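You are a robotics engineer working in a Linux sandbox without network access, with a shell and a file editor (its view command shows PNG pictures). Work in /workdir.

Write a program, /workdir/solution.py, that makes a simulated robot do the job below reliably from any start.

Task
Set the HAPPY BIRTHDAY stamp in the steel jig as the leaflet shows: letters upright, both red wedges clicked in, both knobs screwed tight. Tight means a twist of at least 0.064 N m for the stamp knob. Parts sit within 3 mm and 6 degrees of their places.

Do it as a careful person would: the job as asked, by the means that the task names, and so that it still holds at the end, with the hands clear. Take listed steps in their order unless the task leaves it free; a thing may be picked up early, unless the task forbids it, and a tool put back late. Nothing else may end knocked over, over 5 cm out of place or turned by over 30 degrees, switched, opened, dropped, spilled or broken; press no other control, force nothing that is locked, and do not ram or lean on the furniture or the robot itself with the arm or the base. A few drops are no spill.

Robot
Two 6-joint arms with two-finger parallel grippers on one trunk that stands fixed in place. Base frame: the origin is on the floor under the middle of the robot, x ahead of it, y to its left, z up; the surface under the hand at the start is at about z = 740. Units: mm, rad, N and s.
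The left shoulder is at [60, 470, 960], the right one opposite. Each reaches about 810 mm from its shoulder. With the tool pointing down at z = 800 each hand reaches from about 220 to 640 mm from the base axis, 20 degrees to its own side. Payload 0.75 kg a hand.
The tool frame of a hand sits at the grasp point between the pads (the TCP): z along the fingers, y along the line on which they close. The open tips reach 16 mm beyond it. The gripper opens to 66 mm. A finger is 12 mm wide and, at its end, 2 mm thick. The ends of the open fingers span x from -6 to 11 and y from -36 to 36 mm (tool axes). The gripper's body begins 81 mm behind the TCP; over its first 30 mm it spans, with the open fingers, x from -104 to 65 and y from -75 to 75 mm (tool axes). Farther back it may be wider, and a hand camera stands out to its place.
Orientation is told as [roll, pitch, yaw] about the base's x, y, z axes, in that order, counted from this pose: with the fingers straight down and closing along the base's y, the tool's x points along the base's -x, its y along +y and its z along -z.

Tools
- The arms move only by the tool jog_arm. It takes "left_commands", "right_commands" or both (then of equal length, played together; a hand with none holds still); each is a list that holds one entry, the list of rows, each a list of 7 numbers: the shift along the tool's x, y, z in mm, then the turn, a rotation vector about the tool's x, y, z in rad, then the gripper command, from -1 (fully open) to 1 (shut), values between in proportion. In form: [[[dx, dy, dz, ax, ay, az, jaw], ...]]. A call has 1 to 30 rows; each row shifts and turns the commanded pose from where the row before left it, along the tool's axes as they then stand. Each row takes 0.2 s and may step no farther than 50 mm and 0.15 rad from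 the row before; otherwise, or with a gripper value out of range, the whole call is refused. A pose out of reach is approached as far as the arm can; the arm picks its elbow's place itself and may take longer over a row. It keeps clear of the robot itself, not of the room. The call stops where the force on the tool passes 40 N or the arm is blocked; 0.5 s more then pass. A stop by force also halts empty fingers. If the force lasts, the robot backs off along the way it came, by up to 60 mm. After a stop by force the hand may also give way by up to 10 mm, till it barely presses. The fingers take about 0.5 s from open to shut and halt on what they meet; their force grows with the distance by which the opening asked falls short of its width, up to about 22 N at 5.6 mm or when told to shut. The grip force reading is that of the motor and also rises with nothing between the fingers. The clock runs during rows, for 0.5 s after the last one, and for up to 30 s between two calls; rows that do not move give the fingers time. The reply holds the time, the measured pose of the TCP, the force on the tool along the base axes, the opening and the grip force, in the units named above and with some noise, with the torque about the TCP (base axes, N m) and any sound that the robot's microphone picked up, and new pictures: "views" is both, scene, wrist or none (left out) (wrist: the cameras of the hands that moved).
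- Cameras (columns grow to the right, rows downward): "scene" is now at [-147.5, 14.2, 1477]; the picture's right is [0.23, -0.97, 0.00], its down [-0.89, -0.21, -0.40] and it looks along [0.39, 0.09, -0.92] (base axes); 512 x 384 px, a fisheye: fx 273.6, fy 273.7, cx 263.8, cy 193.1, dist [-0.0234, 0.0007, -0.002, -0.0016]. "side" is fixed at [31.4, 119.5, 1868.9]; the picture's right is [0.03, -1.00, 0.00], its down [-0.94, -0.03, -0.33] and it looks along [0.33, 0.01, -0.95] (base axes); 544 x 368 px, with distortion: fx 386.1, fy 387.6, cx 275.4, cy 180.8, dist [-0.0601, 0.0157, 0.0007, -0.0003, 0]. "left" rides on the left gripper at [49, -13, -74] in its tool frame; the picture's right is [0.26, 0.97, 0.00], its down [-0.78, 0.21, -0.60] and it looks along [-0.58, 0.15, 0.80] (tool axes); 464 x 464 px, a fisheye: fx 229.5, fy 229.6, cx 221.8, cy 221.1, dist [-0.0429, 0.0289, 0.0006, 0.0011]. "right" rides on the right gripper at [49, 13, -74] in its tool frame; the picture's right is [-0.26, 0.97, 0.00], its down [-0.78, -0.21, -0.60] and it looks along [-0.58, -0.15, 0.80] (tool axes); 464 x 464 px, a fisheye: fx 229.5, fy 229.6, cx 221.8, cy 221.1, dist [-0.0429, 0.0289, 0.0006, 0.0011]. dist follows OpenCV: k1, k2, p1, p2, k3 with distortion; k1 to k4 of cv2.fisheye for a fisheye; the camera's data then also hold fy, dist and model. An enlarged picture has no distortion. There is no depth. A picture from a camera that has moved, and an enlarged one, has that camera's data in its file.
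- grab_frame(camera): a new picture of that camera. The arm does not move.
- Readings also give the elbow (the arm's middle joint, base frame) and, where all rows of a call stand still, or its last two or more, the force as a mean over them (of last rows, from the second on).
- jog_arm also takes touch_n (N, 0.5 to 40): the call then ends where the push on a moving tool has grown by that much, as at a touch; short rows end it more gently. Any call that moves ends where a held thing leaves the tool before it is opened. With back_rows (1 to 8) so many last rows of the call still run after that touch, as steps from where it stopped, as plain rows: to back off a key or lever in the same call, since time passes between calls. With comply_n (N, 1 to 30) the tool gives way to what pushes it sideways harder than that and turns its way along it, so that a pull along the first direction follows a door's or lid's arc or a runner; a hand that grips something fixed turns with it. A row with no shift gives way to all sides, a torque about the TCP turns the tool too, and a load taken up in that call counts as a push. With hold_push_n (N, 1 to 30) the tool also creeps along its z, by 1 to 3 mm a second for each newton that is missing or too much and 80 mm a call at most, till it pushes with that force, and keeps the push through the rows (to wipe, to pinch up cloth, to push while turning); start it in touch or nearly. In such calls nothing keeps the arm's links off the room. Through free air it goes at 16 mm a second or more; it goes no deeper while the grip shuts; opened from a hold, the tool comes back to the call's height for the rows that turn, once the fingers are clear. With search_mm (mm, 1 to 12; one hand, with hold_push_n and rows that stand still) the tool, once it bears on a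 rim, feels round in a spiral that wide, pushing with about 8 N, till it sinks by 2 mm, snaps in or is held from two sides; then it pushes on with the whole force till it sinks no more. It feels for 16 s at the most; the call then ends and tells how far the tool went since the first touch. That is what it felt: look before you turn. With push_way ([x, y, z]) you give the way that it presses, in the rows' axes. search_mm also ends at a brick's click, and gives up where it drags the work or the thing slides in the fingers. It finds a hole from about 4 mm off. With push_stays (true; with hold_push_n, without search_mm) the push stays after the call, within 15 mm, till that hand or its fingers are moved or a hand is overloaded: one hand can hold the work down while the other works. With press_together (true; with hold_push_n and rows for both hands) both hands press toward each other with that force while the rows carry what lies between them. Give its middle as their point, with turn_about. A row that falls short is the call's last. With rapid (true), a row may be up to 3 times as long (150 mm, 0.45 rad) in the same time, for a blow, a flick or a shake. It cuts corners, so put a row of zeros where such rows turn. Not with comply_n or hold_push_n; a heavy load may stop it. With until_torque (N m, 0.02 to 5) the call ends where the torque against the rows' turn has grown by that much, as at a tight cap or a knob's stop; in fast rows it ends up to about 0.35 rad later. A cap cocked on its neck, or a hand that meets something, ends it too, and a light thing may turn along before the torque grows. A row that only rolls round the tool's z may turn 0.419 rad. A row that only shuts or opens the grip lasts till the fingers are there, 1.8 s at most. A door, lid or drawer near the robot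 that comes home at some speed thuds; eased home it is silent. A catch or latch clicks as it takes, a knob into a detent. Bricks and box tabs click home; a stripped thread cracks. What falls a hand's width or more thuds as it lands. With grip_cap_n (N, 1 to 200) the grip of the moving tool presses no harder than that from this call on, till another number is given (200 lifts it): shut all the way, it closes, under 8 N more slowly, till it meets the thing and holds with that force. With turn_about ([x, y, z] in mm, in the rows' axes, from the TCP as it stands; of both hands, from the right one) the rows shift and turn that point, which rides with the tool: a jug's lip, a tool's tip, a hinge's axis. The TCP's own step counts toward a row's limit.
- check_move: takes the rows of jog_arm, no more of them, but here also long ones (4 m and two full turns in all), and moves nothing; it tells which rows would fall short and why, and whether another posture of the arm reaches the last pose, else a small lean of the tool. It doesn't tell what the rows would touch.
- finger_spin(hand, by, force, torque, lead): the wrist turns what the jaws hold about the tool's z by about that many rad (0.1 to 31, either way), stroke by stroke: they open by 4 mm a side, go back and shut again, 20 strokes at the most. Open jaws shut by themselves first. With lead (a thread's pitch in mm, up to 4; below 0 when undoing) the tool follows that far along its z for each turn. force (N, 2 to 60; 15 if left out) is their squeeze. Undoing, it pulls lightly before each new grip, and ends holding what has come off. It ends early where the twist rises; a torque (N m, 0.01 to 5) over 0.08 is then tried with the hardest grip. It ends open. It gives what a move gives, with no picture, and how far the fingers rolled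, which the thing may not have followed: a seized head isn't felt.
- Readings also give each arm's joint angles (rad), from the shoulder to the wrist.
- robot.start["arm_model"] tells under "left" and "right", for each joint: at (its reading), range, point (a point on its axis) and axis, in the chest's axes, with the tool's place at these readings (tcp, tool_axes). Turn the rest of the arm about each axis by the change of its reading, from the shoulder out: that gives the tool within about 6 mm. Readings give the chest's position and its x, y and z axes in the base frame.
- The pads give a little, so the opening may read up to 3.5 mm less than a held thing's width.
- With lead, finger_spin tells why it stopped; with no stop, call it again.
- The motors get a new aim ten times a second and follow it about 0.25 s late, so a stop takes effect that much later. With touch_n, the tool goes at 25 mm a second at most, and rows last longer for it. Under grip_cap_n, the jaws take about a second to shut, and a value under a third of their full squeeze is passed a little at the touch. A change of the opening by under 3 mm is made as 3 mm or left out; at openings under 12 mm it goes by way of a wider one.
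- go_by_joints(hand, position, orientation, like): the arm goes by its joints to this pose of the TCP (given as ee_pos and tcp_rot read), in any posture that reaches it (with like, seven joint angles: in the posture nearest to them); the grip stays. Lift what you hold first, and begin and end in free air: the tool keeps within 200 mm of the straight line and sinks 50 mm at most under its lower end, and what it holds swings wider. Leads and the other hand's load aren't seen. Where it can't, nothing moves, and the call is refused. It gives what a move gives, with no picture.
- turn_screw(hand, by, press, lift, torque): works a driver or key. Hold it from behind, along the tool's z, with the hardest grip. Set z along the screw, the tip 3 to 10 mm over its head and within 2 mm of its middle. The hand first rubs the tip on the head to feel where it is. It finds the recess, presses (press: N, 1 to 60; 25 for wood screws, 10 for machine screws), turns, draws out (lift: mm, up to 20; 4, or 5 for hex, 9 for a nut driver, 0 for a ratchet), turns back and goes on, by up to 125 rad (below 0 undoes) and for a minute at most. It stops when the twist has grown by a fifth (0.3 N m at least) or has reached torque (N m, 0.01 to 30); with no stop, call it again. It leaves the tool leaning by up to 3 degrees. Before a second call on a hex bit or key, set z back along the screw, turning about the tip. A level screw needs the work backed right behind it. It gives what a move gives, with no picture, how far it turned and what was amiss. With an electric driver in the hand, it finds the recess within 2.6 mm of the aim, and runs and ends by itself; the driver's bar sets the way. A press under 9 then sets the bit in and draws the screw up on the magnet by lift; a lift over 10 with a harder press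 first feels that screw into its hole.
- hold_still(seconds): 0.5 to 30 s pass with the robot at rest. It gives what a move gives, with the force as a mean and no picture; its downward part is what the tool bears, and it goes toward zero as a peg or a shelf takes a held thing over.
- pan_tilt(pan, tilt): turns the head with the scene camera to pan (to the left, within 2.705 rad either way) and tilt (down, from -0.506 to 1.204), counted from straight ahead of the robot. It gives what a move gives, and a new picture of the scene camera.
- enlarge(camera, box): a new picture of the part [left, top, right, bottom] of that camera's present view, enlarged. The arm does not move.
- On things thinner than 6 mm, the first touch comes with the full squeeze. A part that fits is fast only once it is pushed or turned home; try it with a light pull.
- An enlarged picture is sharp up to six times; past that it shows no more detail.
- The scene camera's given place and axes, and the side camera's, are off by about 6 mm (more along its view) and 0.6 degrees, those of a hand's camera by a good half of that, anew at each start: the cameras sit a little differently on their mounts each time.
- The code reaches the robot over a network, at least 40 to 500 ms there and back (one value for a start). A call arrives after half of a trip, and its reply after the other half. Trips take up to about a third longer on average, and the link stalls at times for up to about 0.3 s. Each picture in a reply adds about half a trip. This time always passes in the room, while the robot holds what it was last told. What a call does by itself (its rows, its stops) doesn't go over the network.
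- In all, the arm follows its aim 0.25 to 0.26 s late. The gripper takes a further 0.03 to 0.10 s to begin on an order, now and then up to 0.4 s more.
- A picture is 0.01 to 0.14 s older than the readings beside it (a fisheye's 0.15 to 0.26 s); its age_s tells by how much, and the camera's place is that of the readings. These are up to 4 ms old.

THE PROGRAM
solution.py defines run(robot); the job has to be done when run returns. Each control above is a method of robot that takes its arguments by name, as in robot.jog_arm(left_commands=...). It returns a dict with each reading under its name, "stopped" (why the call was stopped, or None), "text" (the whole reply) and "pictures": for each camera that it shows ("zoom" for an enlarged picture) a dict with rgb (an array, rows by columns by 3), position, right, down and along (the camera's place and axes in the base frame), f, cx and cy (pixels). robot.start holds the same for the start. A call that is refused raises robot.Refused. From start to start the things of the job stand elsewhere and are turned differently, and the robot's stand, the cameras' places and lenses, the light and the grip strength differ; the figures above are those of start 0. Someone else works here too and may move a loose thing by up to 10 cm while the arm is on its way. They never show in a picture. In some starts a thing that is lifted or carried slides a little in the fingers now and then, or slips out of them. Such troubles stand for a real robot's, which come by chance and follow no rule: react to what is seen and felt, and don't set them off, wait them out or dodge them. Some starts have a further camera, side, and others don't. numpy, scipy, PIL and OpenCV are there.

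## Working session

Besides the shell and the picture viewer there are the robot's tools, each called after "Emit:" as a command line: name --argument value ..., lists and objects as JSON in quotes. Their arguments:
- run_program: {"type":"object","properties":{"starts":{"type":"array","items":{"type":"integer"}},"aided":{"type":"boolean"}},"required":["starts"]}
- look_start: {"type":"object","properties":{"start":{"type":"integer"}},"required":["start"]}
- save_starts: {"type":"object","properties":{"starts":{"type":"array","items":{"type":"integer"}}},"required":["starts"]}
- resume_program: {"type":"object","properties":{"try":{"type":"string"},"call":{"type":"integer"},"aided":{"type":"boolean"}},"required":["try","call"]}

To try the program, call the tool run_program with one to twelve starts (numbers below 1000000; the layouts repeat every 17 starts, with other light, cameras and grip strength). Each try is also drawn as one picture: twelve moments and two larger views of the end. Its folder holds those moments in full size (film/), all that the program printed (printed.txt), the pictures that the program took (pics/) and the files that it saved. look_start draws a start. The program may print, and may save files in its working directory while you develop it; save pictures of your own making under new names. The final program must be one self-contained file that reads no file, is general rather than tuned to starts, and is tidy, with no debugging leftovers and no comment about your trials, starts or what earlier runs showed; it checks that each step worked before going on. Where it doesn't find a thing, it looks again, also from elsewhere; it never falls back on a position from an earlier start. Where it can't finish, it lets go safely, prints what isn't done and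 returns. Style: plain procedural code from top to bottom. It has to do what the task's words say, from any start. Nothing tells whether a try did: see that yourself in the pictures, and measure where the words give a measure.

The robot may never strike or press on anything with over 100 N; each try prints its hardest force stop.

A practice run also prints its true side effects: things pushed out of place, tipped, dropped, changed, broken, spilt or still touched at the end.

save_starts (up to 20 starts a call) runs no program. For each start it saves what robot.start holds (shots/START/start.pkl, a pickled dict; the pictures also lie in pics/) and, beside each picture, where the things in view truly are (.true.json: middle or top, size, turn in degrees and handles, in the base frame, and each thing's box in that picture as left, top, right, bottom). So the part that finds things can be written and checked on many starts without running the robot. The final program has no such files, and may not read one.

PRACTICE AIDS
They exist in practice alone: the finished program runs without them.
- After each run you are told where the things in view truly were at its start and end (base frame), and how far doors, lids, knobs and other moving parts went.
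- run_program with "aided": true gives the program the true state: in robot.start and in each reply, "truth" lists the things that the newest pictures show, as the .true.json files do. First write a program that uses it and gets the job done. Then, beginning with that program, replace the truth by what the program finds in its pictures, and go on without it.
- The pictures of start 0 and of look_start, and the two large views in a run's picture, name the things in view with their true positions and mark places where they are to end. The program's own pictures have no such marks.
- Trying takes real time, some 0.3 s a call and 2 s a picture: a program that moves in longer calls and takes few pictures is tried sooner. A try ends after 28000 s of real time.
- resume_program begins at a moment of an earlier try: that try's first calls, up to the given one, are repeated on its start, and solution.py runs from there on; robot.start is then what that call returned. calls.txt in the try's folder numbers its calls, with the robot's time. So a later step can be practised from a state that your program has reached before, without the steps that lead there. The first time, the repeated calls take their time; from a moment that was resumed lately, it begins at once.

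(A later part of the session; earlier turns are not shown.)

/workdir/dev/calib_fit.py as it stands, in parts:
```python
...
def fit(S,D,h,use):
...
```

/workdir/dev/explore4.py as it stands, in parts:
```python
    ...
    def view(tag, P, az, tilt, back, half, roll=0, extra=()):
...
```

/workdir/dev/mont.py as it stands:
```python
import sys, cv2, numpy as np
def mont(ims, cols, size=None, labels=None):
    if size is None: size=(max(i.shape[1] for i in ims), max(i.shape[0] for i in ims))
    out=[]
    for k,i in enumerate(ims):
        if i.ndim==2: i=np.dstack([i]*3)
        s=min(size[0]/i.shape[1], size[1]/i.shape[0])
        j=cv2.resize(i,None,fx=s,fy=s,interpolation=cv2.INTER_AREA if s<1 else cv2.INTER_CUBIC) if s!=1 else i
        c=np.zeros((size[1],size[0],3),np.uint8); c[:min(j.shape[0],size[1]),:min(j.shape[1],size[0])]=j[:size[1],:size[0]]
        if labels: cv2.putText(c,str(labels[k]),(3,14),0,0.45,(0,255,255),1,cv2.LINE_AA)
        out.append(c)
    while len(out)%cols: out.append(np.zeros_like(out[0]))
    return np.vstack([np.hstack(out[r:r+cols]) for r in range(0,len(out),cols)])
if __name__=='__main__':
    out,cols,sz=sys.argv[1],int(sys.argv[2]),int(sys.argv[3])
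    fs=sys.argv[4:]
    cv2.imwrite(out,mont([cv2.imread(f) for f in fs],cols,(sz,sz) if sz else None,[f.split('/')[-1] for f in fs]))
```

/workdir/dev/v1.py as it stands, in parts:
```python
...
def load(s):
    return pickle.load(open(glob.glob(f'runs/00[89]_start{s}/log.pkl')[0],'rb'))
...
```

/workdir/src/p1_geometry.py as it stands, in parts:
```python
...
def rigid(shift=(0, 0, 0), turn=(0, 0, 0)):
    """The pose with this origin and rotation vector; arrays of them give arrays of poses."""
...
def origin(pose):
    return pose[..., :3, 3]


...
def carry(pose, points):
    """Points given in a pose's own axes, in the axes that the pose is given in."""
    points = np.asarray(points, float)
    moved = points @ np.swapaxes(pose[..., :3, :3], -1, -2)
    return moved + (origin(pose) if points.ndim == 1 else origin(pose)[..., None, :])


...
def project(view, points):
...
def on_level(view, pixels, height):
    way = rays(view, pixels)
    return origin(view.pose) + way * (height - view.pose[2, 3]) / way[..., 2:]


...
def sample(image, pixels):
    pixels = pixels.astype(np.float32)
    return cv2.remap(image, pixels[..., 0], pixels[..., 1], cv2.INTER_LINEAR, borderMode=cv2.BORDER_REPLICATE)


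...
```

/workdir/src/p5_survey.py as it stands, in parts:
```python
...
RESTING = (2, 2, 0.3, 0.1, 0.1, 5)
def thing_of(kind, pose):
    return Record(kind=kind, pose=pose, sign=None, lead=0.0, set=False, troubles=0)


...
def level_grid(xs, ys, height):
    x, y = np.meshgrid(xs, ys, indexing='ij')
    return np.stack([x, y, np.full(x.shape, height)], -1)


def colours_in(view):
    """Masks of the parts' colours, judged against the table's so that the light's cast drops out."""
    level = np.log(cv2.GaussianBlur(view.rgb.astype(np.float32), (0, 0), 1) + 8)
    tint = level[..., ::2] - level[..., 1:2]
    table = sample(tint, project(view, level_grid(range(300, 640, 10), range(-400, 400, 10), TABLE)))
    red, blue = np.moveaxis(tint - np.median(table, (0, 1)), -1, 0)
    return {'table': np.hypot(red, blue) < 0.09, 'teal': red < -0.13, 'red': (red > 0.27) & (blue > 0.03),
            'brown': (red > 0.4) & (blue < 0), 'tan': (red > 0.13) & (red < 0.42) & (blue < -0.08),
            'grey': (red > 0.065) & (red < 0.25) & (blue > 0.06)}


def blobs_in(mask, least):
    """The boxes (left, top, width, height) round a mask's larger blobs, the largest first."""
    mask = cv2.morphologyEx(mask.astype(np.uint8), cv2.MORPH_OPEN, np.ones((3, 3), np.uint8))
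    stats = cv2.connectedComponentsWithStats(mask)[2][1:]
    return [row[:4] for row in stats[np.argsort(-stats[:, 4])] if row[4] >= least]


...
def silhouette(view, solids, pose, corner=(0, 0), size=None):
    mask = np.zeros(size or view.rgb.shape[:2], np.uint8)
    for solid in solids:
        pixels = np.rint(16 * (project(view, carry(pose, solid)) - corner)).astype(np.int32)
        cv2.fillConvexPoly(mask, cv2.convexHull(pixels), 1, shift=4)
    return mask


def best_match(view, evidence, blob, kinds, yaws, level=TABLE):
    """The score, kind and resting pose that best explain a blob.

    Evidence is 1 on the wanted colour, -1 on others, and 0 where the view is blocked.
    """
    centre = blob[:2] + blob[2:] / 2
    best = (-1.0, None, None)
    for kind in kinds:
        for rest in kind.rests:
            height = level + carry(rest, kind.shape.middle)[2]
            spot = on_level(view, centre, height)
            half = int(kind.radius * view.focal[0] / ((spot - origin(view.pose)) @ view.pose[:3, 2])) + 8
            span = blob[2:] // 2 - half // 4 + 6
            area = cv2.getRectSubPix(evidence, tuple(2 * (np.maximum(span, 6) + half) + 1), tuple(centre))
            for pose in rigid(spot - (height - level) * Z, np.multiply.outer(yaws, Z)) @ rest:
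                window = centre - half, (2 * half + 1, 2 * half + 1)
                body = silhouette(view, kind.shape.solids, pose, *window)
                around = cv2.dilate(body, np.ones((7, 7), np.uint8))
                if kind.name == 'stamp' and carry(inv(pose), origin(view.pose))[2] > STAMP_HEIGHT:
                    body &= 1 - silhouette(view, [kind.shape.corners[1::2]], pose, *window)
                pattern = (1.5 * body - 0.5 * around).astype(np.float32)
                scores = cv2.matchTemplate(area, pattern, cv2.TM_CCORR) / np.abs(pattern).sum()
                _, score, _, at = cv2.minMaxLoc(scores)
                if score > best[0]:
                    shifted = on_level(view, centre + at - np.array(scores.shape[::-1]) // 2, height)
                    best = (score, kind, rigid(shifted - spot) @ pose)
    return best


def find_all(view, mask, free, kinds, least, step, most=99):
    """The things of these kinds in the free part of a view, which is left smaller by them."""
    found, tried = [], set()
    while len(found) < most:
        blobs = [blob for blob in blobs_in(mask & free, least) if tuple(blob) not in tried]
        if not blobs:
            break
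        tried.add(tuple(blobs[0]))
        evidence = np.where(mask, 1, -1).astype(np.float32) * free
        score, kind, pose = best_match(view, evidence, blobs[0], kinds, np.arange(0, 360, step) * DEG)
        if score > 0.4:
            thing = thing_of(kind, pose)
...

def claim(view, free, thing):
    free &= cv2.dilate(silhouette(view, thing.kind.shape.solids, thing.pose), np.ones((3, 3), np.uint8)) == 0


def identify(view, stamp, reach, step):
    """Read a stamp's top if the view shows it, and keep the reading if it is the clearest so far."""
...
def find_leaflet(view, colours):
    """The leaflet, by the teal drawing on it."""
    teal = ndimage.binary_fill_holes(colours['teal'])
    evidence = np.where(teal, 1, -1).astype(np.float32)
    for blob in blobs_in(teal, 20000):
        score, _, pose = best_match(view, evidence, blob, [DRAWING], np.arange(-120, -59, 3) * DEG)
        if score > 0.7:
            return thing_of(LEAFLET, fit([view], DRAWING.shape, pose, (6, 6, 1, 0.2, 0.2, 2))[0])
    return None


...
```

```bash
cd /workdir && cat dev/lib.py dev/t_survey.py dev/base.py dev/rig.py
```

```text
import sys, glob, pickle, time
sys.path.insert(0, '/workdir/dev')
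for _f in sorted(glob.glob('/workdir/src/p*.py')): exec(compile(open(_f).read(), _f, 'exec'))
from mont import mont
np.set_printoptions(suppress=True, linewidth=200, precision=2)
def overlay(view, items, screens=(), gamma=0.7, scale=1.0):
    im = cv2.resize((255*(view.rgb[..., ::-1]/255.)**gamma).astype(np.uint8), None, fx=scale, fy=scale, interpolation=cv2.INTER_CUBIC)
    for shape, pose, col in items:
        for u in project(view, carry(pose, shape.points[edges_in_view(view, shape, pose, list(screens))])):
            cv2.circle(im, tuple(np.round(((u + .5)*scale - .5)*16).astype(int)), 13, col, -1, cv2.LINE_AA, 4)
    return im
def read_tool(r, h):
    T = rigid(r[h + '_ee_pos']); T[:3, :3] = Rotation.from_euler('xyz', r[h + '_tcp_rot']).as_matrix()
    return T @ DOWN
def survey_log(s):
    return pickle.load(open(glob.glob(f'/workdir/runs/00[89]_start{s}/log.pkl')[0], 'rb'))
exec(open('dev/lib.py').read())
V=pickle.load(open('dev/views_cal.pkl','rb')); ims=[]; OUT={}
for s,(T,v) in V.items():
    if len(sys.argv)>1 and str(s) not in sys.argv[1:]: continue
    t0=time.time(); b,things=survey(v,[]); dt=time.time()-t0
    OUT[s]=(b,[(t.kind.name,t.sign,t.pose) for t in things])
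    errs=[];bad=[]
    for t in T:
        if 'frame' in t['name']: c=[x for x in things if x.kind is FRAME]; sg=None
        else: c=[x for x in things if x.kind.name=='stamp']; sg='*' if 'flower' in t['name'] else t['name'].split()[1].upper()
        x=min(c,key=lambda x:norm(origin(x.pose)[:2]-t['centre'][:2])); e=norm(origin(x.pose)[:2]-t['centre'][:2])
        per=180 if sg=='*' else 360; a=(heading(x.pose)/DEG-t['yaw']+per/2)%per-per/2
        errs.append((e,abs(a)))
        if x.sign!=sg or e>2 or abs(a)>5 or not upright(x): bad.append(f"{sg}>{x.sign} {e:.1f} {a:.0f} {x.lead:.2f}")
    print(s,'%.1fs'%dt,{k:[round(getattr(t,'score',0),2) for t in things if t.kind.name==k][-2:] for k in('frame','jig','wedge','knob')},[t.kind.name for t in things].count('stamp'),min(t.score for t in things if t.kind.name=='stamp').__round__(2),np.median(errs,0),bad,[(origin(t.pose)[:2].round(),round(heading(t.pose)/DEG,1)) for t in things if t.kind is JIG])
    ims.append(overlay(v,[(t.kind.shape,t.pose,(0,255,255)) for t in things],gamma=.8)[250:820,380:1500])
if len(sys.argv)==1: pickle.dump(OUT,open('dev/layouts.pkl','wb'))
cv2.imwrite('pics/a.png',mont(ims[:4],2))
import math, pickle, time
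import cv2
import numpy as np
from scipy.spatial.transform import Rotation

DOWN = np.diag([-1.0, 1.0, -1.0])

def rot(v):
    return Rotation.from_rotvec(np.asarray(v, float)).as_matrix()
def rotvec(R):
    return Rotation.from_matrix(R).as_rotvec()
def rpy_to_R(rpy):
    return Rotation.from_euler('xyz', rpy).as_matrix() @ DOWN
def R_to_rpy(R):
    return Rotation.from_matrix(R @ DOWN.T).as_euler('xyz')

def cam_R(pic):
    M = np.array([pic['right'], pic['down'], pic['along']], float).T
    u, _, vt = np.linalg.svd(M)
    return u @ vt

def project(pic, P):
    q = (np.asarray(P, float) - pic['position']) @ cam_R(pic)
    x, y, z = q[..., 0], q[..., 1], q[..., 2]
    model = pic.get('model')
    if model == 'fisheye':
        r = np.hypot(x, y) + 1e-9
        t = np.arctan2(r, z)
        k = pic['dist']
        d = t * (1 + k[0]*t**2 + k[1]*t**4 + k[2]*t**6 + k[3]*t**8) / r
        u, v = x*d, y*d
    else:
        u, v = x/z, y/z
        if model == 'radial':
            k1, k2, p1, p2, k3 = pic['dist']
            r2 = u*u + v*v
            s = 1 + k1*r2 + k2*r2**2 + k3*r2**3
            u, v = u*s + 2*p1*u*v + p2*(r2 + 2*u*u), v*s + p1*(r2 + 2*v*v) + 2*p2*u*v
    return np.stack([pic['f']*u + pic['cx'], pic.get('fy', pic['f'])*v + pic['cy']], -1)

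def rays(pic, uv):
    uv = np.asarray(uv, float)
    u = (uv[..., 0] - pic['cx'])/pic['f']; v = (uv[..., 1] - pic['cy'])/pic.get('fy', pic['f'])
    model = pic.get('model')
    if model == 'fisheye':
        d = np.hypot(u, v) + 1e-9
        k = pic['dist']; t = d.copy()
        for _ in range(12):
            t = t - (t*(1 + k[0]*t**2 + k[1]*t**4 + k[2]*t**6 + k[3]*t**8) - d)/(1 + 3*k[0]*t**2 + 5*k[1]*t**4 + 7*k[2]*t**6 + 9*k[3]*t**8)
        q = np.stack([u/d*np.sin(t), v/d*np.sin(t), np.cos(t)], -1)
    else:
        if model == 'radial':
            k1, k2, p1, p2, k3 = pic['dist']; x, y = u.copy(), v.copy()
            for _ in range(12):
                r2 = x*x + y*y
                s = 1 + k1*r2 + k2*r2**2 + k3*r2**3
                x, y = (u - 2*p1*x*y - p2*(r2 + 2*x*x))/s, (v - p1*(r2 + 2*y*y) - 2*p2*x*y)/s
            u, v = x, y
        q = np.stack([u, v, np.ones_like(u)], -1)
        q /= np.linalg.norm(q, axis=-1, keepdims=True)
    return q @ cam_R(pic).T

def on_plane(pic, uv, z):
    d = rays(pic, uv)
    return pic['position'] + d*((z - pic['position'][2])/d[..., 2])[..., None]


JOINTS = [0, 1, 3, 4, 5, 6]
MIRROR = {'left': np.array([-1, 1, 1, -1, 1, -1.0]), 'right': np.ones(6)}
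SHOULDER = {'left': np.array([60, 470, 960.0]), 'right': np.array([60, -470, 960.0])}
Q_LOW = np.array([-3.054, -1.815, 0.035, -3.054, -1.833, -3.054])
Q_HIGH = np.array([3.054, 1.222, 3.107, 3.054, 2.199, 3.054])
UPPER, FORE, HAND = np.array([59.55, 0, 300.0]), 300.0, 199.8

def rz(a):
    c, s = math.cos(a), math.sin(a)
    return np.array([[c, -s, 0], [s, c, 0], [0, 0, 1.0]])
def ry(a):
    c, s = math.cos(a), math.sin(a)
    return np.array([[c, 0, s], [0, 1.0, 0], [-s, 0, c]])
def rx(a):
    c, s = math.cos(a), math.sin(a)
    return np.array([[1.0, 0, 0], [0, c, -s], [0, s, c]])
def wrap(a):
    return (a + np.pi) % (2*np.pi) - np.pi

def fk(h, q, jac=False):
    R1 = rz(q[0]); R2 = R1 @ ry(q[1]); R3 = R2 @ ry(q[2]); R4 = R3 @ rz(q[3]); R5 = R4 @ ry(q[4]); R = R5 @ rz(q[5])
    s = SHOULDER[h]; e = s + R2 @ UPPER; w = e + FORE*R3[:, 2]; p = w + HAND*R[:, 2]
    if not jac: return p, R
    axes = np.array([R1[:, 2], R1[:, 1], R1[:, 1], R3[:, 2], R4[:, 1], R[:, 2]])
    return p, R, np.vstack([np.cross(axes, p - np.array([s, s, e, w, w, w])).T, axes.T])

def ik(h, p, R, near=None):
    w = p - HAND*R[:, 2] - SHOULDER[h]
    L = np.linalg.norm(UPPER); d = np.linalg.norm(w); lean = math.atan2(UPPER[0], UPPER[2])
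    c = (d*d - L*L - FORE*FORE)/(2*L*FORE)
    if abs(c) > 1: return None
    bend = math.acos(c)
    q1 = math.atan2(w[1], w[0])
    q2 = math.atan2(math.hypot(w[0], w[1]), w[2]) - math.atan2(FORE*math.sin(bend), L + FORE*c) - lean
    q3 = bend + lean
    M = (rz(q1) @ ry(q2 + q3)).T @ R
    q4, q5, q6 = math.atan2(M[1, 2], M[0, 2]), math.acos(np.clip(M[2, 2], -1, 1)), math.atan2(M[2, 1], -M[2, 0])
    q = np.array([q1, q2, q3, q4, q5, q6])
    if near is not None:
        alt = np.array([q1, q2, q3, q4 + np.pi, -q5, q6 + np.pi])
        q, alt = near + wrap(q - near), near + wrap(alt - near)
        if np.abs(alt - near).sum() < np.abs(q - near).sum(): q = alt
    return q

LOG = []
def pose(r, h):
    return np.array(r[h + '_ee_pos'], float), rpy_to_R(r[h + '_tcp_rot'])
def qof(r, h):
    q = np.array(r[h + '_joint angles'])[JOINTS]*MIRROR[h]
    p, R = pose(r, h)
    p1, R1, J = fk(h, q, True)
    W = np.r_[[1/0.05]*3, [1/0.0003]*3]
    A = np.vstack([J*W[:, None], np.eye(6)/0.001])
    return q + np.linalg.lstsq(A, np.r_[np.r_[p - p1, rotvec(R @ R1.T)]*W, np.zeros(6)], rcond=None)[0]
def tilt_R(az, tilt, roll=0.0):
    """fingers lean toward azimuth az by tilt (deg), rolled about tool z"""
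    return rot([0, 0, np.radians(az)]) @ rot([0, -np.radians(tilt), 0]) @ DOWN @ rot([0, 0, np.radians(roll)])

class Rig:
    def __init__(s, robot):
        s.robot = robot
        s.qc = {h: qof(robot.start, h) for h in ('left', 'right')}
        s.jaw = {'left': -1, 'right': -1}
        s.last = robot.start
    def play(s, h, qs, still=0, quiet=False, **kw):
        p0, R0 = fk(h, s.qc[h])
        rows = []
        for q in qs:
            p, R = fk(h, q)
            rows.append([*(R0.T @ (p - p0)), *rotvec(R0.T @ R), s.jaw[h]])
            p0, R0 = p, R
        rows += [[0]*6 + [s.jaw[h]]]*still
        for i in range(0, len(rows), 30):
            r = s.robot.jog_arm(**{h + '_commands': [[[float(v) for v in row] for row in rows[i:i + 30]]]}, **kw)
            if 'out of reach' in r['text']: print('!!', r['text'])
        if len(qs): s.qc[h] = np.array(qs[-1])
        pm, Rm = pose(r, h)
        if not quiet: print(h, 'cmd', p0.round(1), 'err', (pm - p0).round(1), np.degrees(rotvec(Rm @ R0.T)).round(2), 'F', r[h + '_ft_force'], r['stopped'], r['time_s'])
        r.pop('truth', None)
        LOG.append(('go', h, s.qc[h].copy(), len(rows), r)); s.last = r
        return r
    def goq(s, h, q, step=45, **kw):
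        q0 = s.qc[h]
        ps = [fk(h, q0 + (q - q0)*u) for u in np.linspace(0, 1, 11)]
        n = max(max(np.linalg.norm(a[0] - b[0])/step, np.linalg.norm(rotvec(a[1].T @ b[1]))/0.14) for a, b in zip(ps, ps[1:]))*10
        n = max(n, np.abs(q - q0).max()/0.25)
        n = max(1, int(np.ceil(1.5*n)))
        u = np.linspace(0, 1, n + 1)[1:]; u = u*u*(3 - 2*u)
        return s.play(h, [q0 + (q - q0)*a for a in u], **kw)
    def go(s, h, p, R, **kw):
        return s.goq(h, ik(h, np.array(p, float), R), **kw)
    def snap(s, cam, box=None, tag=None):
        r = s.robot.grab_frame(camera=cam) if box is None else s.robot.enlarge(camera=cam, box=[int(round(b)) for b in box])
        LOG.append(('pic', cam, tag, r, s.last))
        return r['pictures'][cam if box is None else 'zoom']
    def zoom_at(s, cam, pic, P, half, tag=None):
        u, v = project(pic, P)
        H, W = pic['rgb'].shape[:2]
        u = np.clip(u, half, W - half); v = np.clip(v, half, H - half)
        return s.snap(cam, [u - half, v - half, u + half, v + half], tag)
```

```bash
cd /workdir && python3 dev/t_survey.py 17 26 25 30
```

```text
17 6.5s {'frame': [0.92], 'jig': [0.87], 'wedge': [0.82, 0.76], 'knob': []} 19 0.42 [0.61 1.9 ] ['I>None 7.3 -162 0.00', 'R>None 8.2 98 0.00', 'Y>None 2.5 87 0.00'] [(array([452., -33.]), np.float64(-89.9))]
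25 6.7s {'frame': [0.91], 'jig': [], 'wedge': [0.5, 0.72], 'knob': []} 20 0.47 [0.37 2.68] ['*>* 2.9 88 0.29', 'P>None 4.8 100 0.00', 'H>None 8.6 -90 0.00', 'Y>Y 2.3 6 0.20'] []
26 6.1s {'frame': [0.85], 'jig': [0.92], 'wedge': [0.82, 0.75], 'knob': []} 18 0.52 [0.57 2.24] ['A>None 16.7 16 0.00', 'P>None 8.6 -97 0.00', '*>* 0.7 77 0.49', 'T>None 10.0 86 0.00', 'D>None 6.2 -104 0.00'] [(array([784.,  88.]), np.float64(-84.9))]
30 5.8s {'frame': [0.9], 'jig': [0.91], 'wedge': [0.83, 0.83], 'knob': []} 18 0.73 [0.38 1.79] ['T>None 2.3 50 0.00'] [(array([752., -35.]), np.float64(-91.7))]
```

View /workdir/pics/a.png

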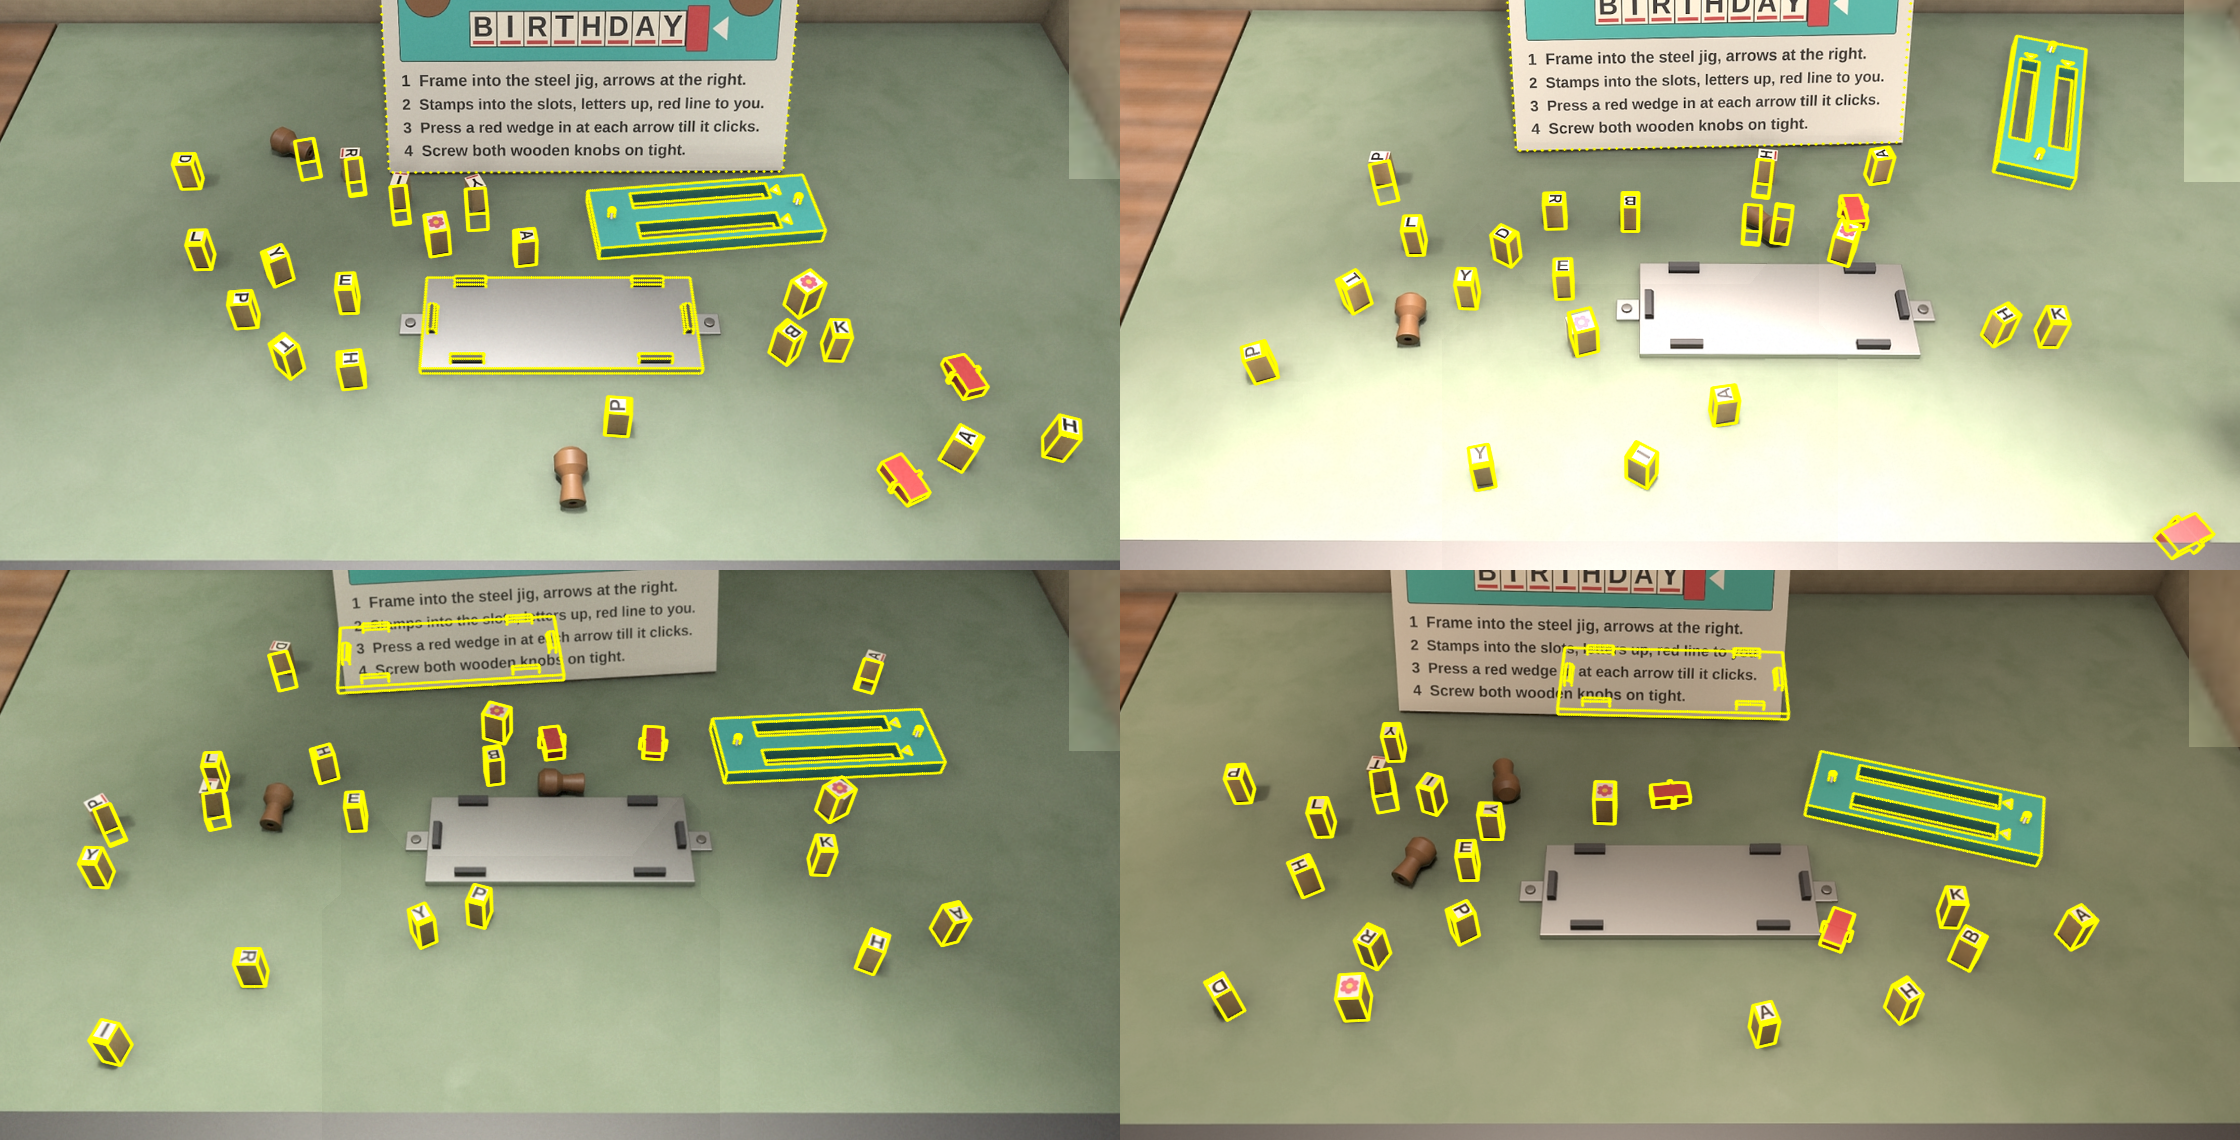

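```bash
cd /workdir && cat > dev/v10.py <<'E'
exec(open('dev/lib.py').read())
V=pickle.load(open('dev/views_cal.pkl','rb')); ims=[]
COL={'table':(90,90,90),'teal':(200,200,0),'red':(0,0,255),'brown':(255,0,255),'tan':(0,200,255),'grey':(255,255,255)}
for s in map(int,sys.argv[1:]):
    T,v=V[s]; c=colours_in(v); im=np.zeros_like(v.rgb)
    for k,m in c.items(): im[m]=COL.get(k,(0,255,0))
    ims.append(im[50:820,380:1500])
cv2.imwrite('pics/a.png',mont(ims,2))
E
python3 dev/v10.py 17 25 26 30
```

```text
(no output)
```

View /workdir/pics/a.png

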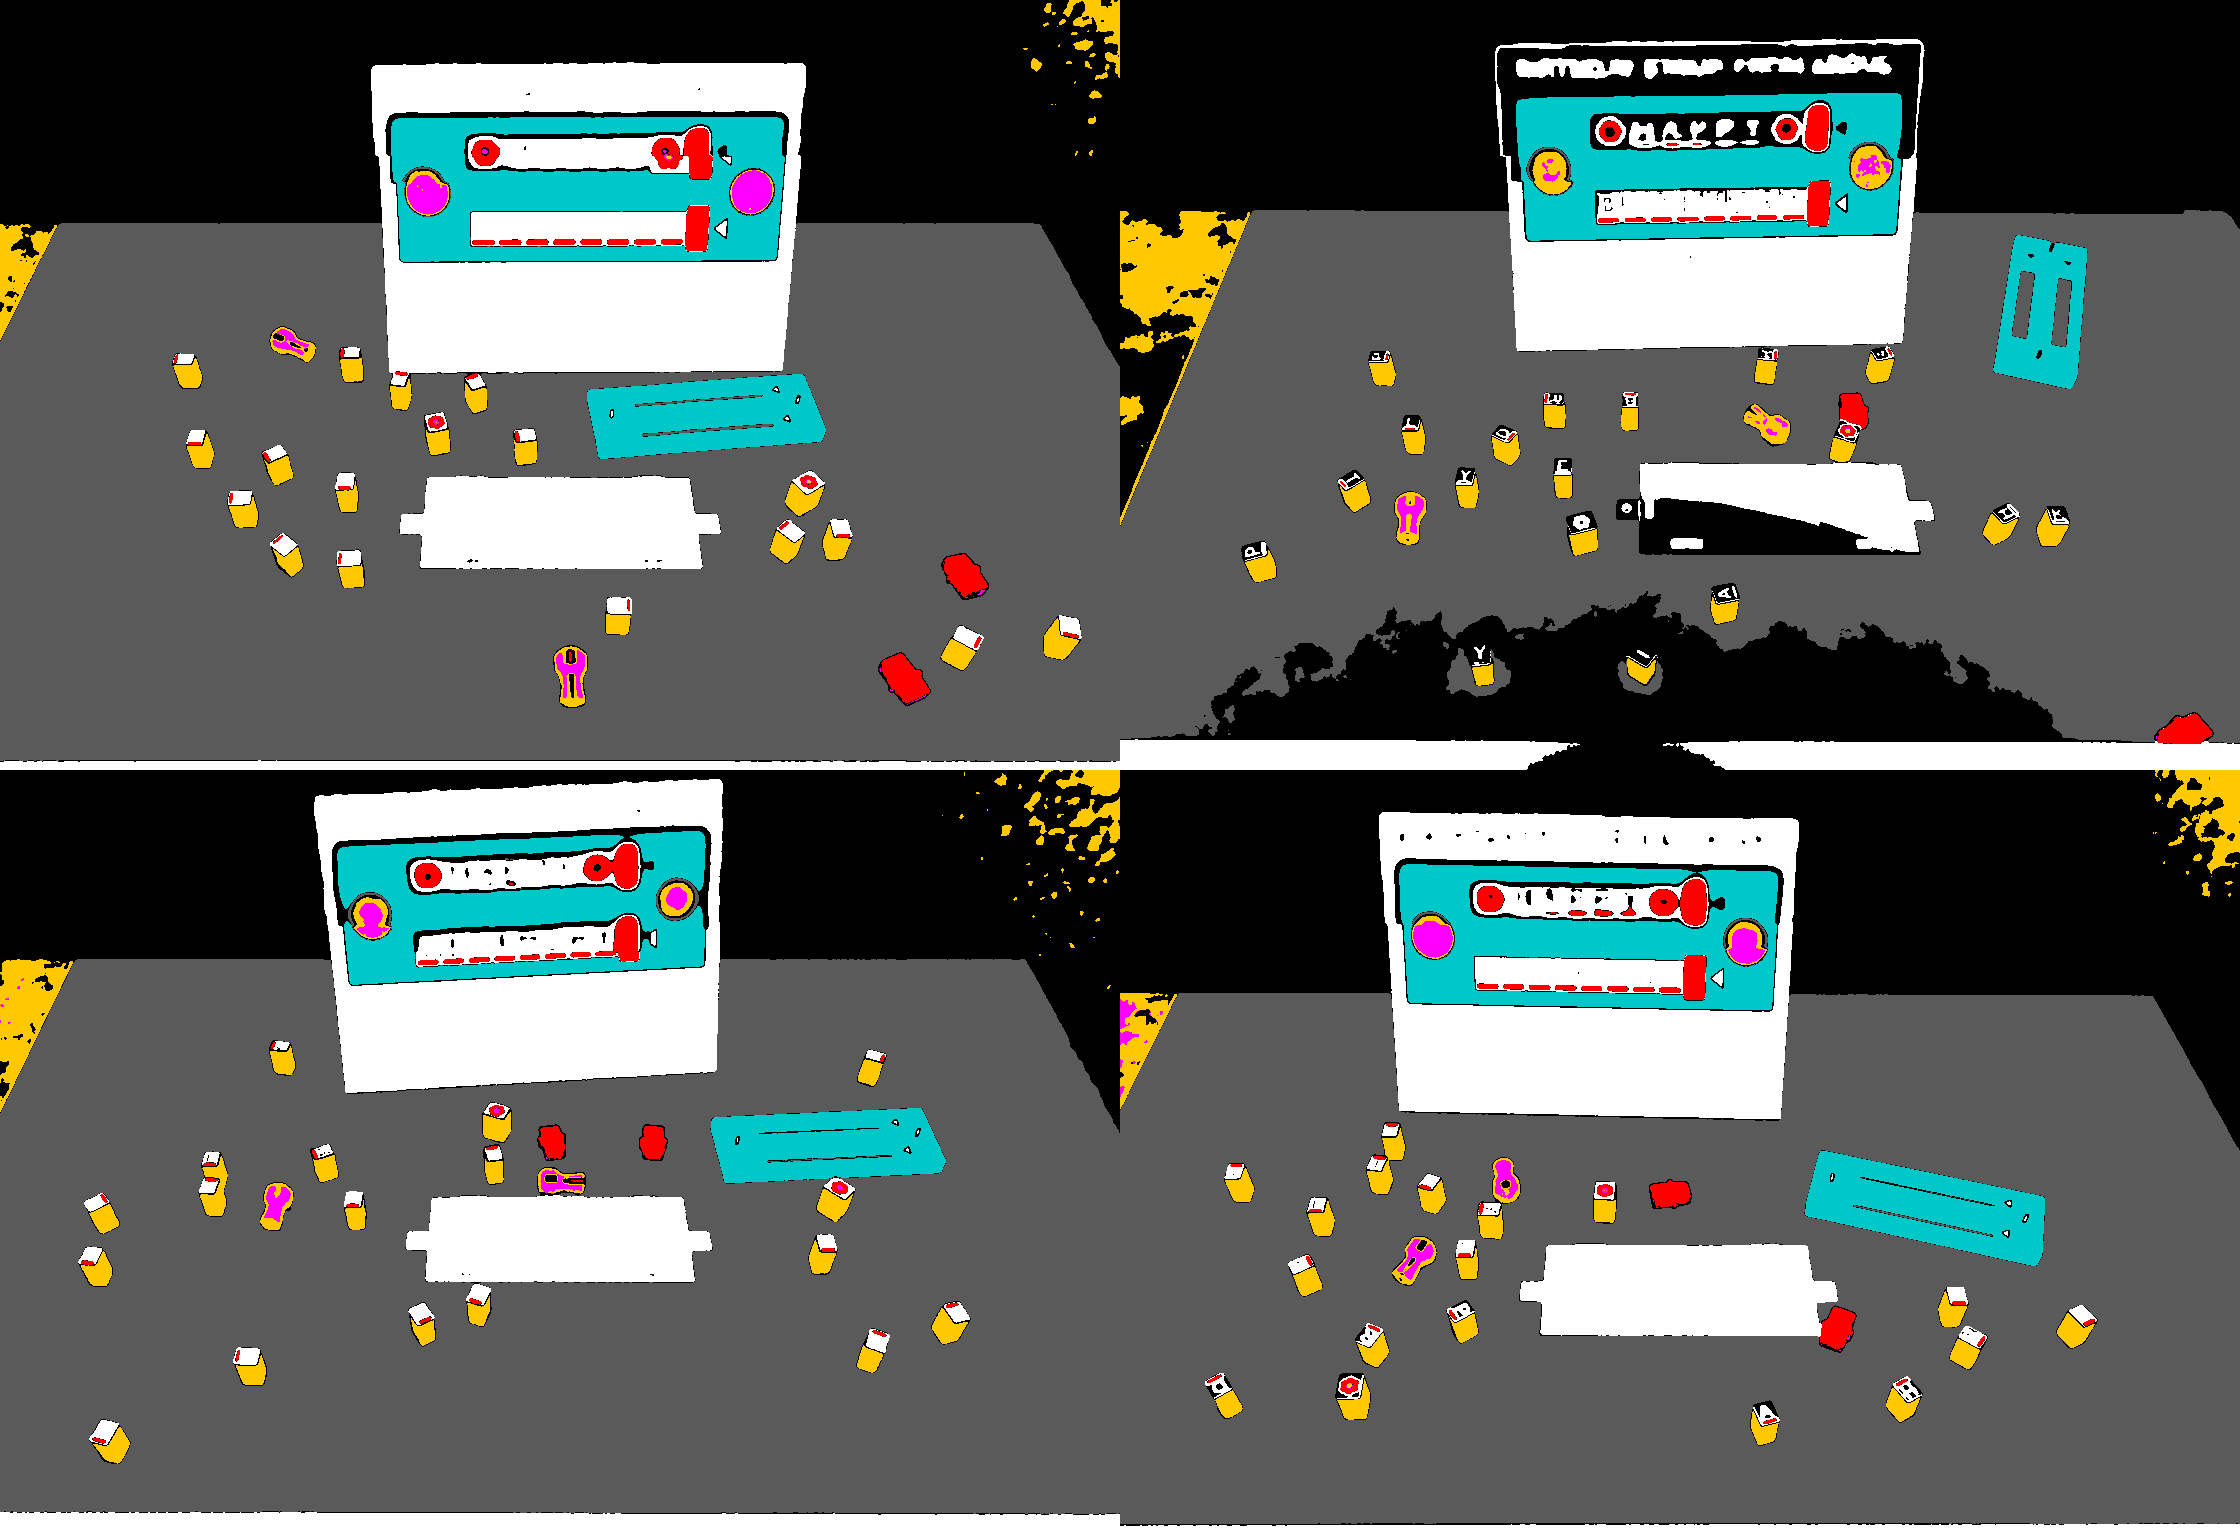

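```bash
cd /workdir && python3 - <<'E'
s=open('src/p5_survey.py').read()
a=s.index("def colours_in"); b=s.index("def blobs_in")
s=s[:a]+'''def colours_in(view):
    """Masks of the parts' colours, judged against the table's so that the light's cast drops out."""
    smooth = cv2.GaussianBlur(view.rgb.astype(np.float32), (0, 0), 1)
    level = np.log(smooth + 8)
    tint = level[..., ::2] - level[..., 1:2]
    table = sample(tint, project(view, level_grid(range(300, 640, 10), range(-400, 400, 10), TABLE)))
    red, blue = np.moveaxis(tint - np.median(table, (0, 1)), -1, 0)
    hue = np.arctan2(blue - 0.15, red - 0.11) / DEG
    warm = (red > 0.13) & (np.hypot(blue - 0.15, red - 0.11) > 0.15)
    bare = np.hypot(red, blue) < 0.09
    return {'table': bare, 'teal': red < -0.13, 'red': warm & (hue > -12), 'wood': warm & (hue < -12),
            'brown': warm & (hue < -12) & (hue > -53), 'tan': warm & (hue < -53),
            'grey': ~bare & ~warm & (red > 0), 'glare': smooth[..., 1] > 250}


'''+s[b:]
a=s.index("def best_match"); b=s.index("def claim")
s=s[:a]+'''def best_match(view, evidence, blob, kinds, yaws, level=TABLE):
    """The kind and resting pose that explain most of the picture at a blob, and how well they agree with it.

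    Evidence has one layer for the part's colour and one for a stamp's top: 1 for, -1 against, 0 where unknown.
    """
    centre = blob[:2] + blob[2:] / 2
    best, most = (None, None, 0.0), 0.0
    for kind in kinds:
        for rest in kind.rests:
            height = level + carry(rest, kind.shape.middle)[2]
            spot = on_level(view, centre, height)
            half = int(kind.radius * view.focal[0] / ((spot - origin(view.pose)) @ view.pose[:3, 2])) + 8
            span = np.maximum(blob[2:] // 2, 10)
            areas = [cv2.getRectSubPix(layer, tuple(2 * (span + half) + 1), tuple(centre)) for layer in evidence]
            for pose in rigid(spot - (height - level) * Z, np.multiply.outer(yaws, Z)) @ rest:
                window = centre - half, (2 * half + 1, 2 * half + 1)
                body = silhouette(view, kind.shape.solids, pose, *window).astype(np.float32)
                shows_top = kind.name == 'stamp' and carry(inv(pose), origin(view.pose))[2] > STAMP_HEIGHT
                top = silhouette(view, [kind.shape.corners[1::2]] * int(shows_top), pose, *window).astype(np.float32)
                scores = sum(cv2.matchTemplate(area, pattern, cv2.TM_CCORR)
                             for area, pattern in zip(areas, (body - top, top)) if pattern.any())
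                _, score, _, at = cv2.minMaxLoc(scores)
                if score > most:
                    shift = on_level(view, centre + at - span, height) - spot
                    best, most = (kind, rigid(shift) @ pose, score / body.sum()), score
    return best


def find_all(view, colours, free, kinds, least, step, most=99):
    """The things of these kinds in the free part of a view, which is left smaller by them."""
    found, tried = [], set()
    seeds = colours[kinds[0].colour]
    own = colours['wood'] if kinds[0].colour in ('tan', 'brown') else seeds
    votes = [np.where(own, 1, np.where(colours['glare'], 0, -1)), np.where(own | colours['table'], -1, 1)]
    while len(found) < most:
        blobs = [blob for blob in blobs_in(seeds & free, least) if tuple(blob) not in tried]
        if not blobs:
            break
        tried.add(tuple(blobs[0]))
        evidence = [np.where(free, layer, -0.2).astype(np.float32) for layer in votes]
        kind, pose, score = best_match(view, evidence, blobs[0], kinds, np.arange(0, 360, step) * DEG)
        if score > 0.35:
            thing = thing_of(kind, pose)
            if kind.name == 'stamp':
                identify(view, thing, 5, 10)
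            thing.pose, thing.share, _ = fit([view], thing.kind.shape, thing.pose, RESTING)
            thing.score = score
            claim(view, free, thing)
            found.append(thing)
    return found


'''+s[b:]
s=s.replace('''    evidence = np.where(teal, 1, -1).astype(np.float32)
    for blob in blobs_in(teal, 20000):
        score, _, pose = best_match(view, evidence, blob, [DRAWING], np.arange(-120, -59, 3) * DEG)
        if score > 0.7:''','''    evidence = [np.where(teal, 1, -1).astype(np.float32)]
    for blob in blobs_in(teal, 20000):
        _, pose, score = best_match(view, evidence, blob, [DRAWING], np.arange(-120, -59, 3) * DEG)
        print('leaflet', score, blob)
        if score > 0.7:''')
for c in ('teal','red','brown','tan','grey'): s=s.replace(f"find_all(view, colours['{c}'], free","find_all(view, colours, free")
open('src/p5_survey.py','w').write(s)
s=open('dev/v10.py').read().replace("'grey':(255,255,255)","'grey':(255,255,255),'glare':(255,0,0),'wood':(0,0,0)")
open('dev/v10.py','w').write(s)
E
python3 dev/v10.py 17 25 26 30; cp pics/a.png pics/b.png; python3 dev/t_survey.py
```

```text
leaflet 0.9844186 [771 167 394 145]
17 6.6s {'frame': [np.float32(0.94)], 'jig': [np.float32(0.89)], 'wedge': [np.float32(0.7), np.float32(0.68)], 'knob': [np.float32(0.86), np.float32(0.89)]} 18 0.65 [0.4  1.84] ['*>* 2.5 88 0.51'] [(array([452., -33.]), np.float64(-89.9))]
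leaflet 0.9419764 [723 158 375 154]
18 6.5s {'frame': [np.float32(0.88)], 'jig': [np.float32(0.88)], 'wedge': [np.float32(0.69), np.float32(0.71)], 'knob': [np.float32(0.79), np.float32(0.89)]} 18 0.56 [0.48 2.18] ['None>None 2.2 0 0.00', '*>* 1.4 73 0.49', 'Y>None 11.3 72 0.00'] [(array([452., -33.]), np.float64(-89.9))]
leaflet 0.9564724 [712 138 386 145]
19 6.5s {'frame': [np.float32(0.91)], 'jig': [np.float32(0.88)], 'wedge': [np.float32(0.72), np.float32(0.69)], 'knob': [np.float32(0.89), np.float32(0.86)]} 18 0.62 [0.34 1.17] ['Y>None 7.8 -92 0.00'] [(array([452., -33.]), np.float64(-90.0))]
leaflet 0.9628155 [765 133 380 145]
20 6.7s {'frame': [np.float32(0.93)], 'jig': [np.float32(0.87)], 'wedge': [np.float32(0.65), np.float32(0.74)], 'knob': [np.float32(0.86), np.float32(0.91)]} 18 0.53 [0.55 1.79] ['A>None 10.6 171 0.00'] [(array([451., -33.]), np.float64(-90.1))]
leaflet 0.9764837 [761 140 376 158]
21 7.0s {'frame': [np.float32(0.85)], 'jig': [np.float32(0.91)], 'wedge': [np.float32(0.68), np.float32(0.61)], 'knob': [np.float32(0.84), np.float32(0.87)]} 18 0.67 [0.4 1.7] [] [(array([452., -83.]), np.float64(-90.0))]
leaflet 0.97720516 [862 132 382 158]
22 6.9s {'frame': [np.float32(0.9)], 'jig': [np.float32(0.88)], 'wedge': [np.float32(0.74), np.float32(0.57)], 'knob': [np.float32(0.85), np.float32(0.89)]} 18 0.56 [0.25 1.28] ['R>None 2.6 144 0.00'] [(array([451., -33.]), np.float64(-90.0))]
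leaflet 0.9826232 [717 172 381 149]
23 6.8s {'frame': [np.float32(0.93)], 'jig': [np.float32(0.9)], 'wedge': [np.float32(0.74), np.float32(0.47)], 'knob': [np.float32(0.87), np.float32(0.86)]} 18 0.61 [0.4  1.77] ['*>None 0.4 -1 0.00'] [(array([451., -33.]), np.float64(-90.0))]
leaflet 0.981349 [677 158 374 138]
24 6.7s {'frame': [np.float32(0.92)], 'jig': [np.float32(0.89)], 'wedge': [np.float32(0.56), np.float32(0.61)], 'knob': [np.float32(0.89), np.float32(0.91)]} 18 0.57 [0.51 1.26] [] [(array([501., -33.]), np.float64(-90.0))]
leaflet 0.97791433 [776 143 386 148]
25 6.8s {'frame': [np.float32(0.91)], 'jig': [np.float32(0.85)], 'wedge': [np.float32(0.4), np.float32(0.65)], 'knob': [np.float32(0.85), np.float32(0.85)]} 18 0.54 [0.37 2.13] ['*>* 2.9 88 0.28', '*>None 1.8 85 0.00', 'Y>Y 2.3 6 0.22'] [(array([274., -26.]), np.float64(-90.0))]
leaflet 0.47039926 [717 111 369 154]
26 6.7s {'frame': [np.float32(0.9)], 'jig': [np.float32(1.0)], 'wedge': [np.float32(0.72), np.float32(0.62)], 'knob': [np.float32(0.88), np.float32(0.85)]} 18 0.47 [0.26 1.89] [] [(array([867., -94.]), np.float64(-93.8))]
leaflet 0.6320293 [736 168 386 144]
27 6.9s {'frame': [np.float32(0.95)], 'jig': [np.float32(1.0)], 'wedge': [np.float32(0.73), np.float32(0.78)], 'knob': [np.float32(0.87), np.float32(0.87)]} 18 0.51 [0.51 1.54] ['P>None 2.8 120 0.00'] [(array([753., -72.]), np.float64(-70.9))]
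leaflet 0.9932268 [755 142 377 142]
28 6.8s {'frame': [np.float32(0.91)], 'jig': [np.float32(0.86)], 'wedge': [np.float32(0.52), np.float32(0.64)], 'knob': [np.float32(0.83), np.float32(0.86)]} 18 0.53 [0.46 1.9 ] ['*>* 1.5 -81 0.50', 'Y>None 10.1 -63 0.00', '*>* 4.3 76 0.47'] [(array([501., -83.]), np.float64(-90.0))]
leaflet 0.97833496 [679 160 373 155]
29 6.4s {'frame': [np.float32(0.81)], 'jig': [np.float32(0.88)], 'wedge': [np.float32(0.66), np.float32(0.72)], 'knob': [np.float32(0.84), np.float32(0.85)]} 18 0.52 [0.45 1.91] ['I>None 8.3 -151 0.00'] [(array([452., -33.]), np.float64(-89.9))]
leaflet 0.60467494 [659 144 379 146]
30 6.5s {'frame': [np.float32(0.92)], 'jig': [np.float32(1.0)], 'wedge': [np.float32(0.77), np.float32(0.7)], 'knob': [np.float32(0.87), np.float32(0.91)]} 18 0.68 [0.36 1.74] [] [(array([822., 153.]), np.float64(-98.8))]
leaflet 0.9486542 [738 168 387 142]
31 6.6s {'frame': [np.float32(0.91)], 'jig': [np.float32(0.89)], 'wedge': [np.float32(0.67), np.float32(0.56)], 'knob': [np.float32(0.86), np.float32(0.88)]} 18 0.65 [0.32 1.66] [] [(array([451., -33.]), np.float64(-90.0))]
leaflet 0.98072755 [771 145 381 144]
32 6.8s {'frame': [np.float32(0.91)], 'jig': [np.float32(0.87)], 'wedge': [np.float32(0.74), np.float32(0.71)], 'knob': [np.float32(0.89), np.float32(0.88)]} 18 0.69 [0.33 1.64] ['B>None 7.8 -101 0.00'] [(array([452., -33.]), np.float64(-90.0))]
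leaflet 0.55526805 [738 124 371 151]
33 6.7s {'frame': [np.float32(0.91)], 'jig': [np.float32(1.0)], 'wedge': [np.float32(0.7), np.float32(0.65)], 'knob': [np.float32(0.87), np.float32(0.84)]} 18 0.61 [0.36 2.03] [] [(array([832.,  11.]), np.float64(-71.9))]
```

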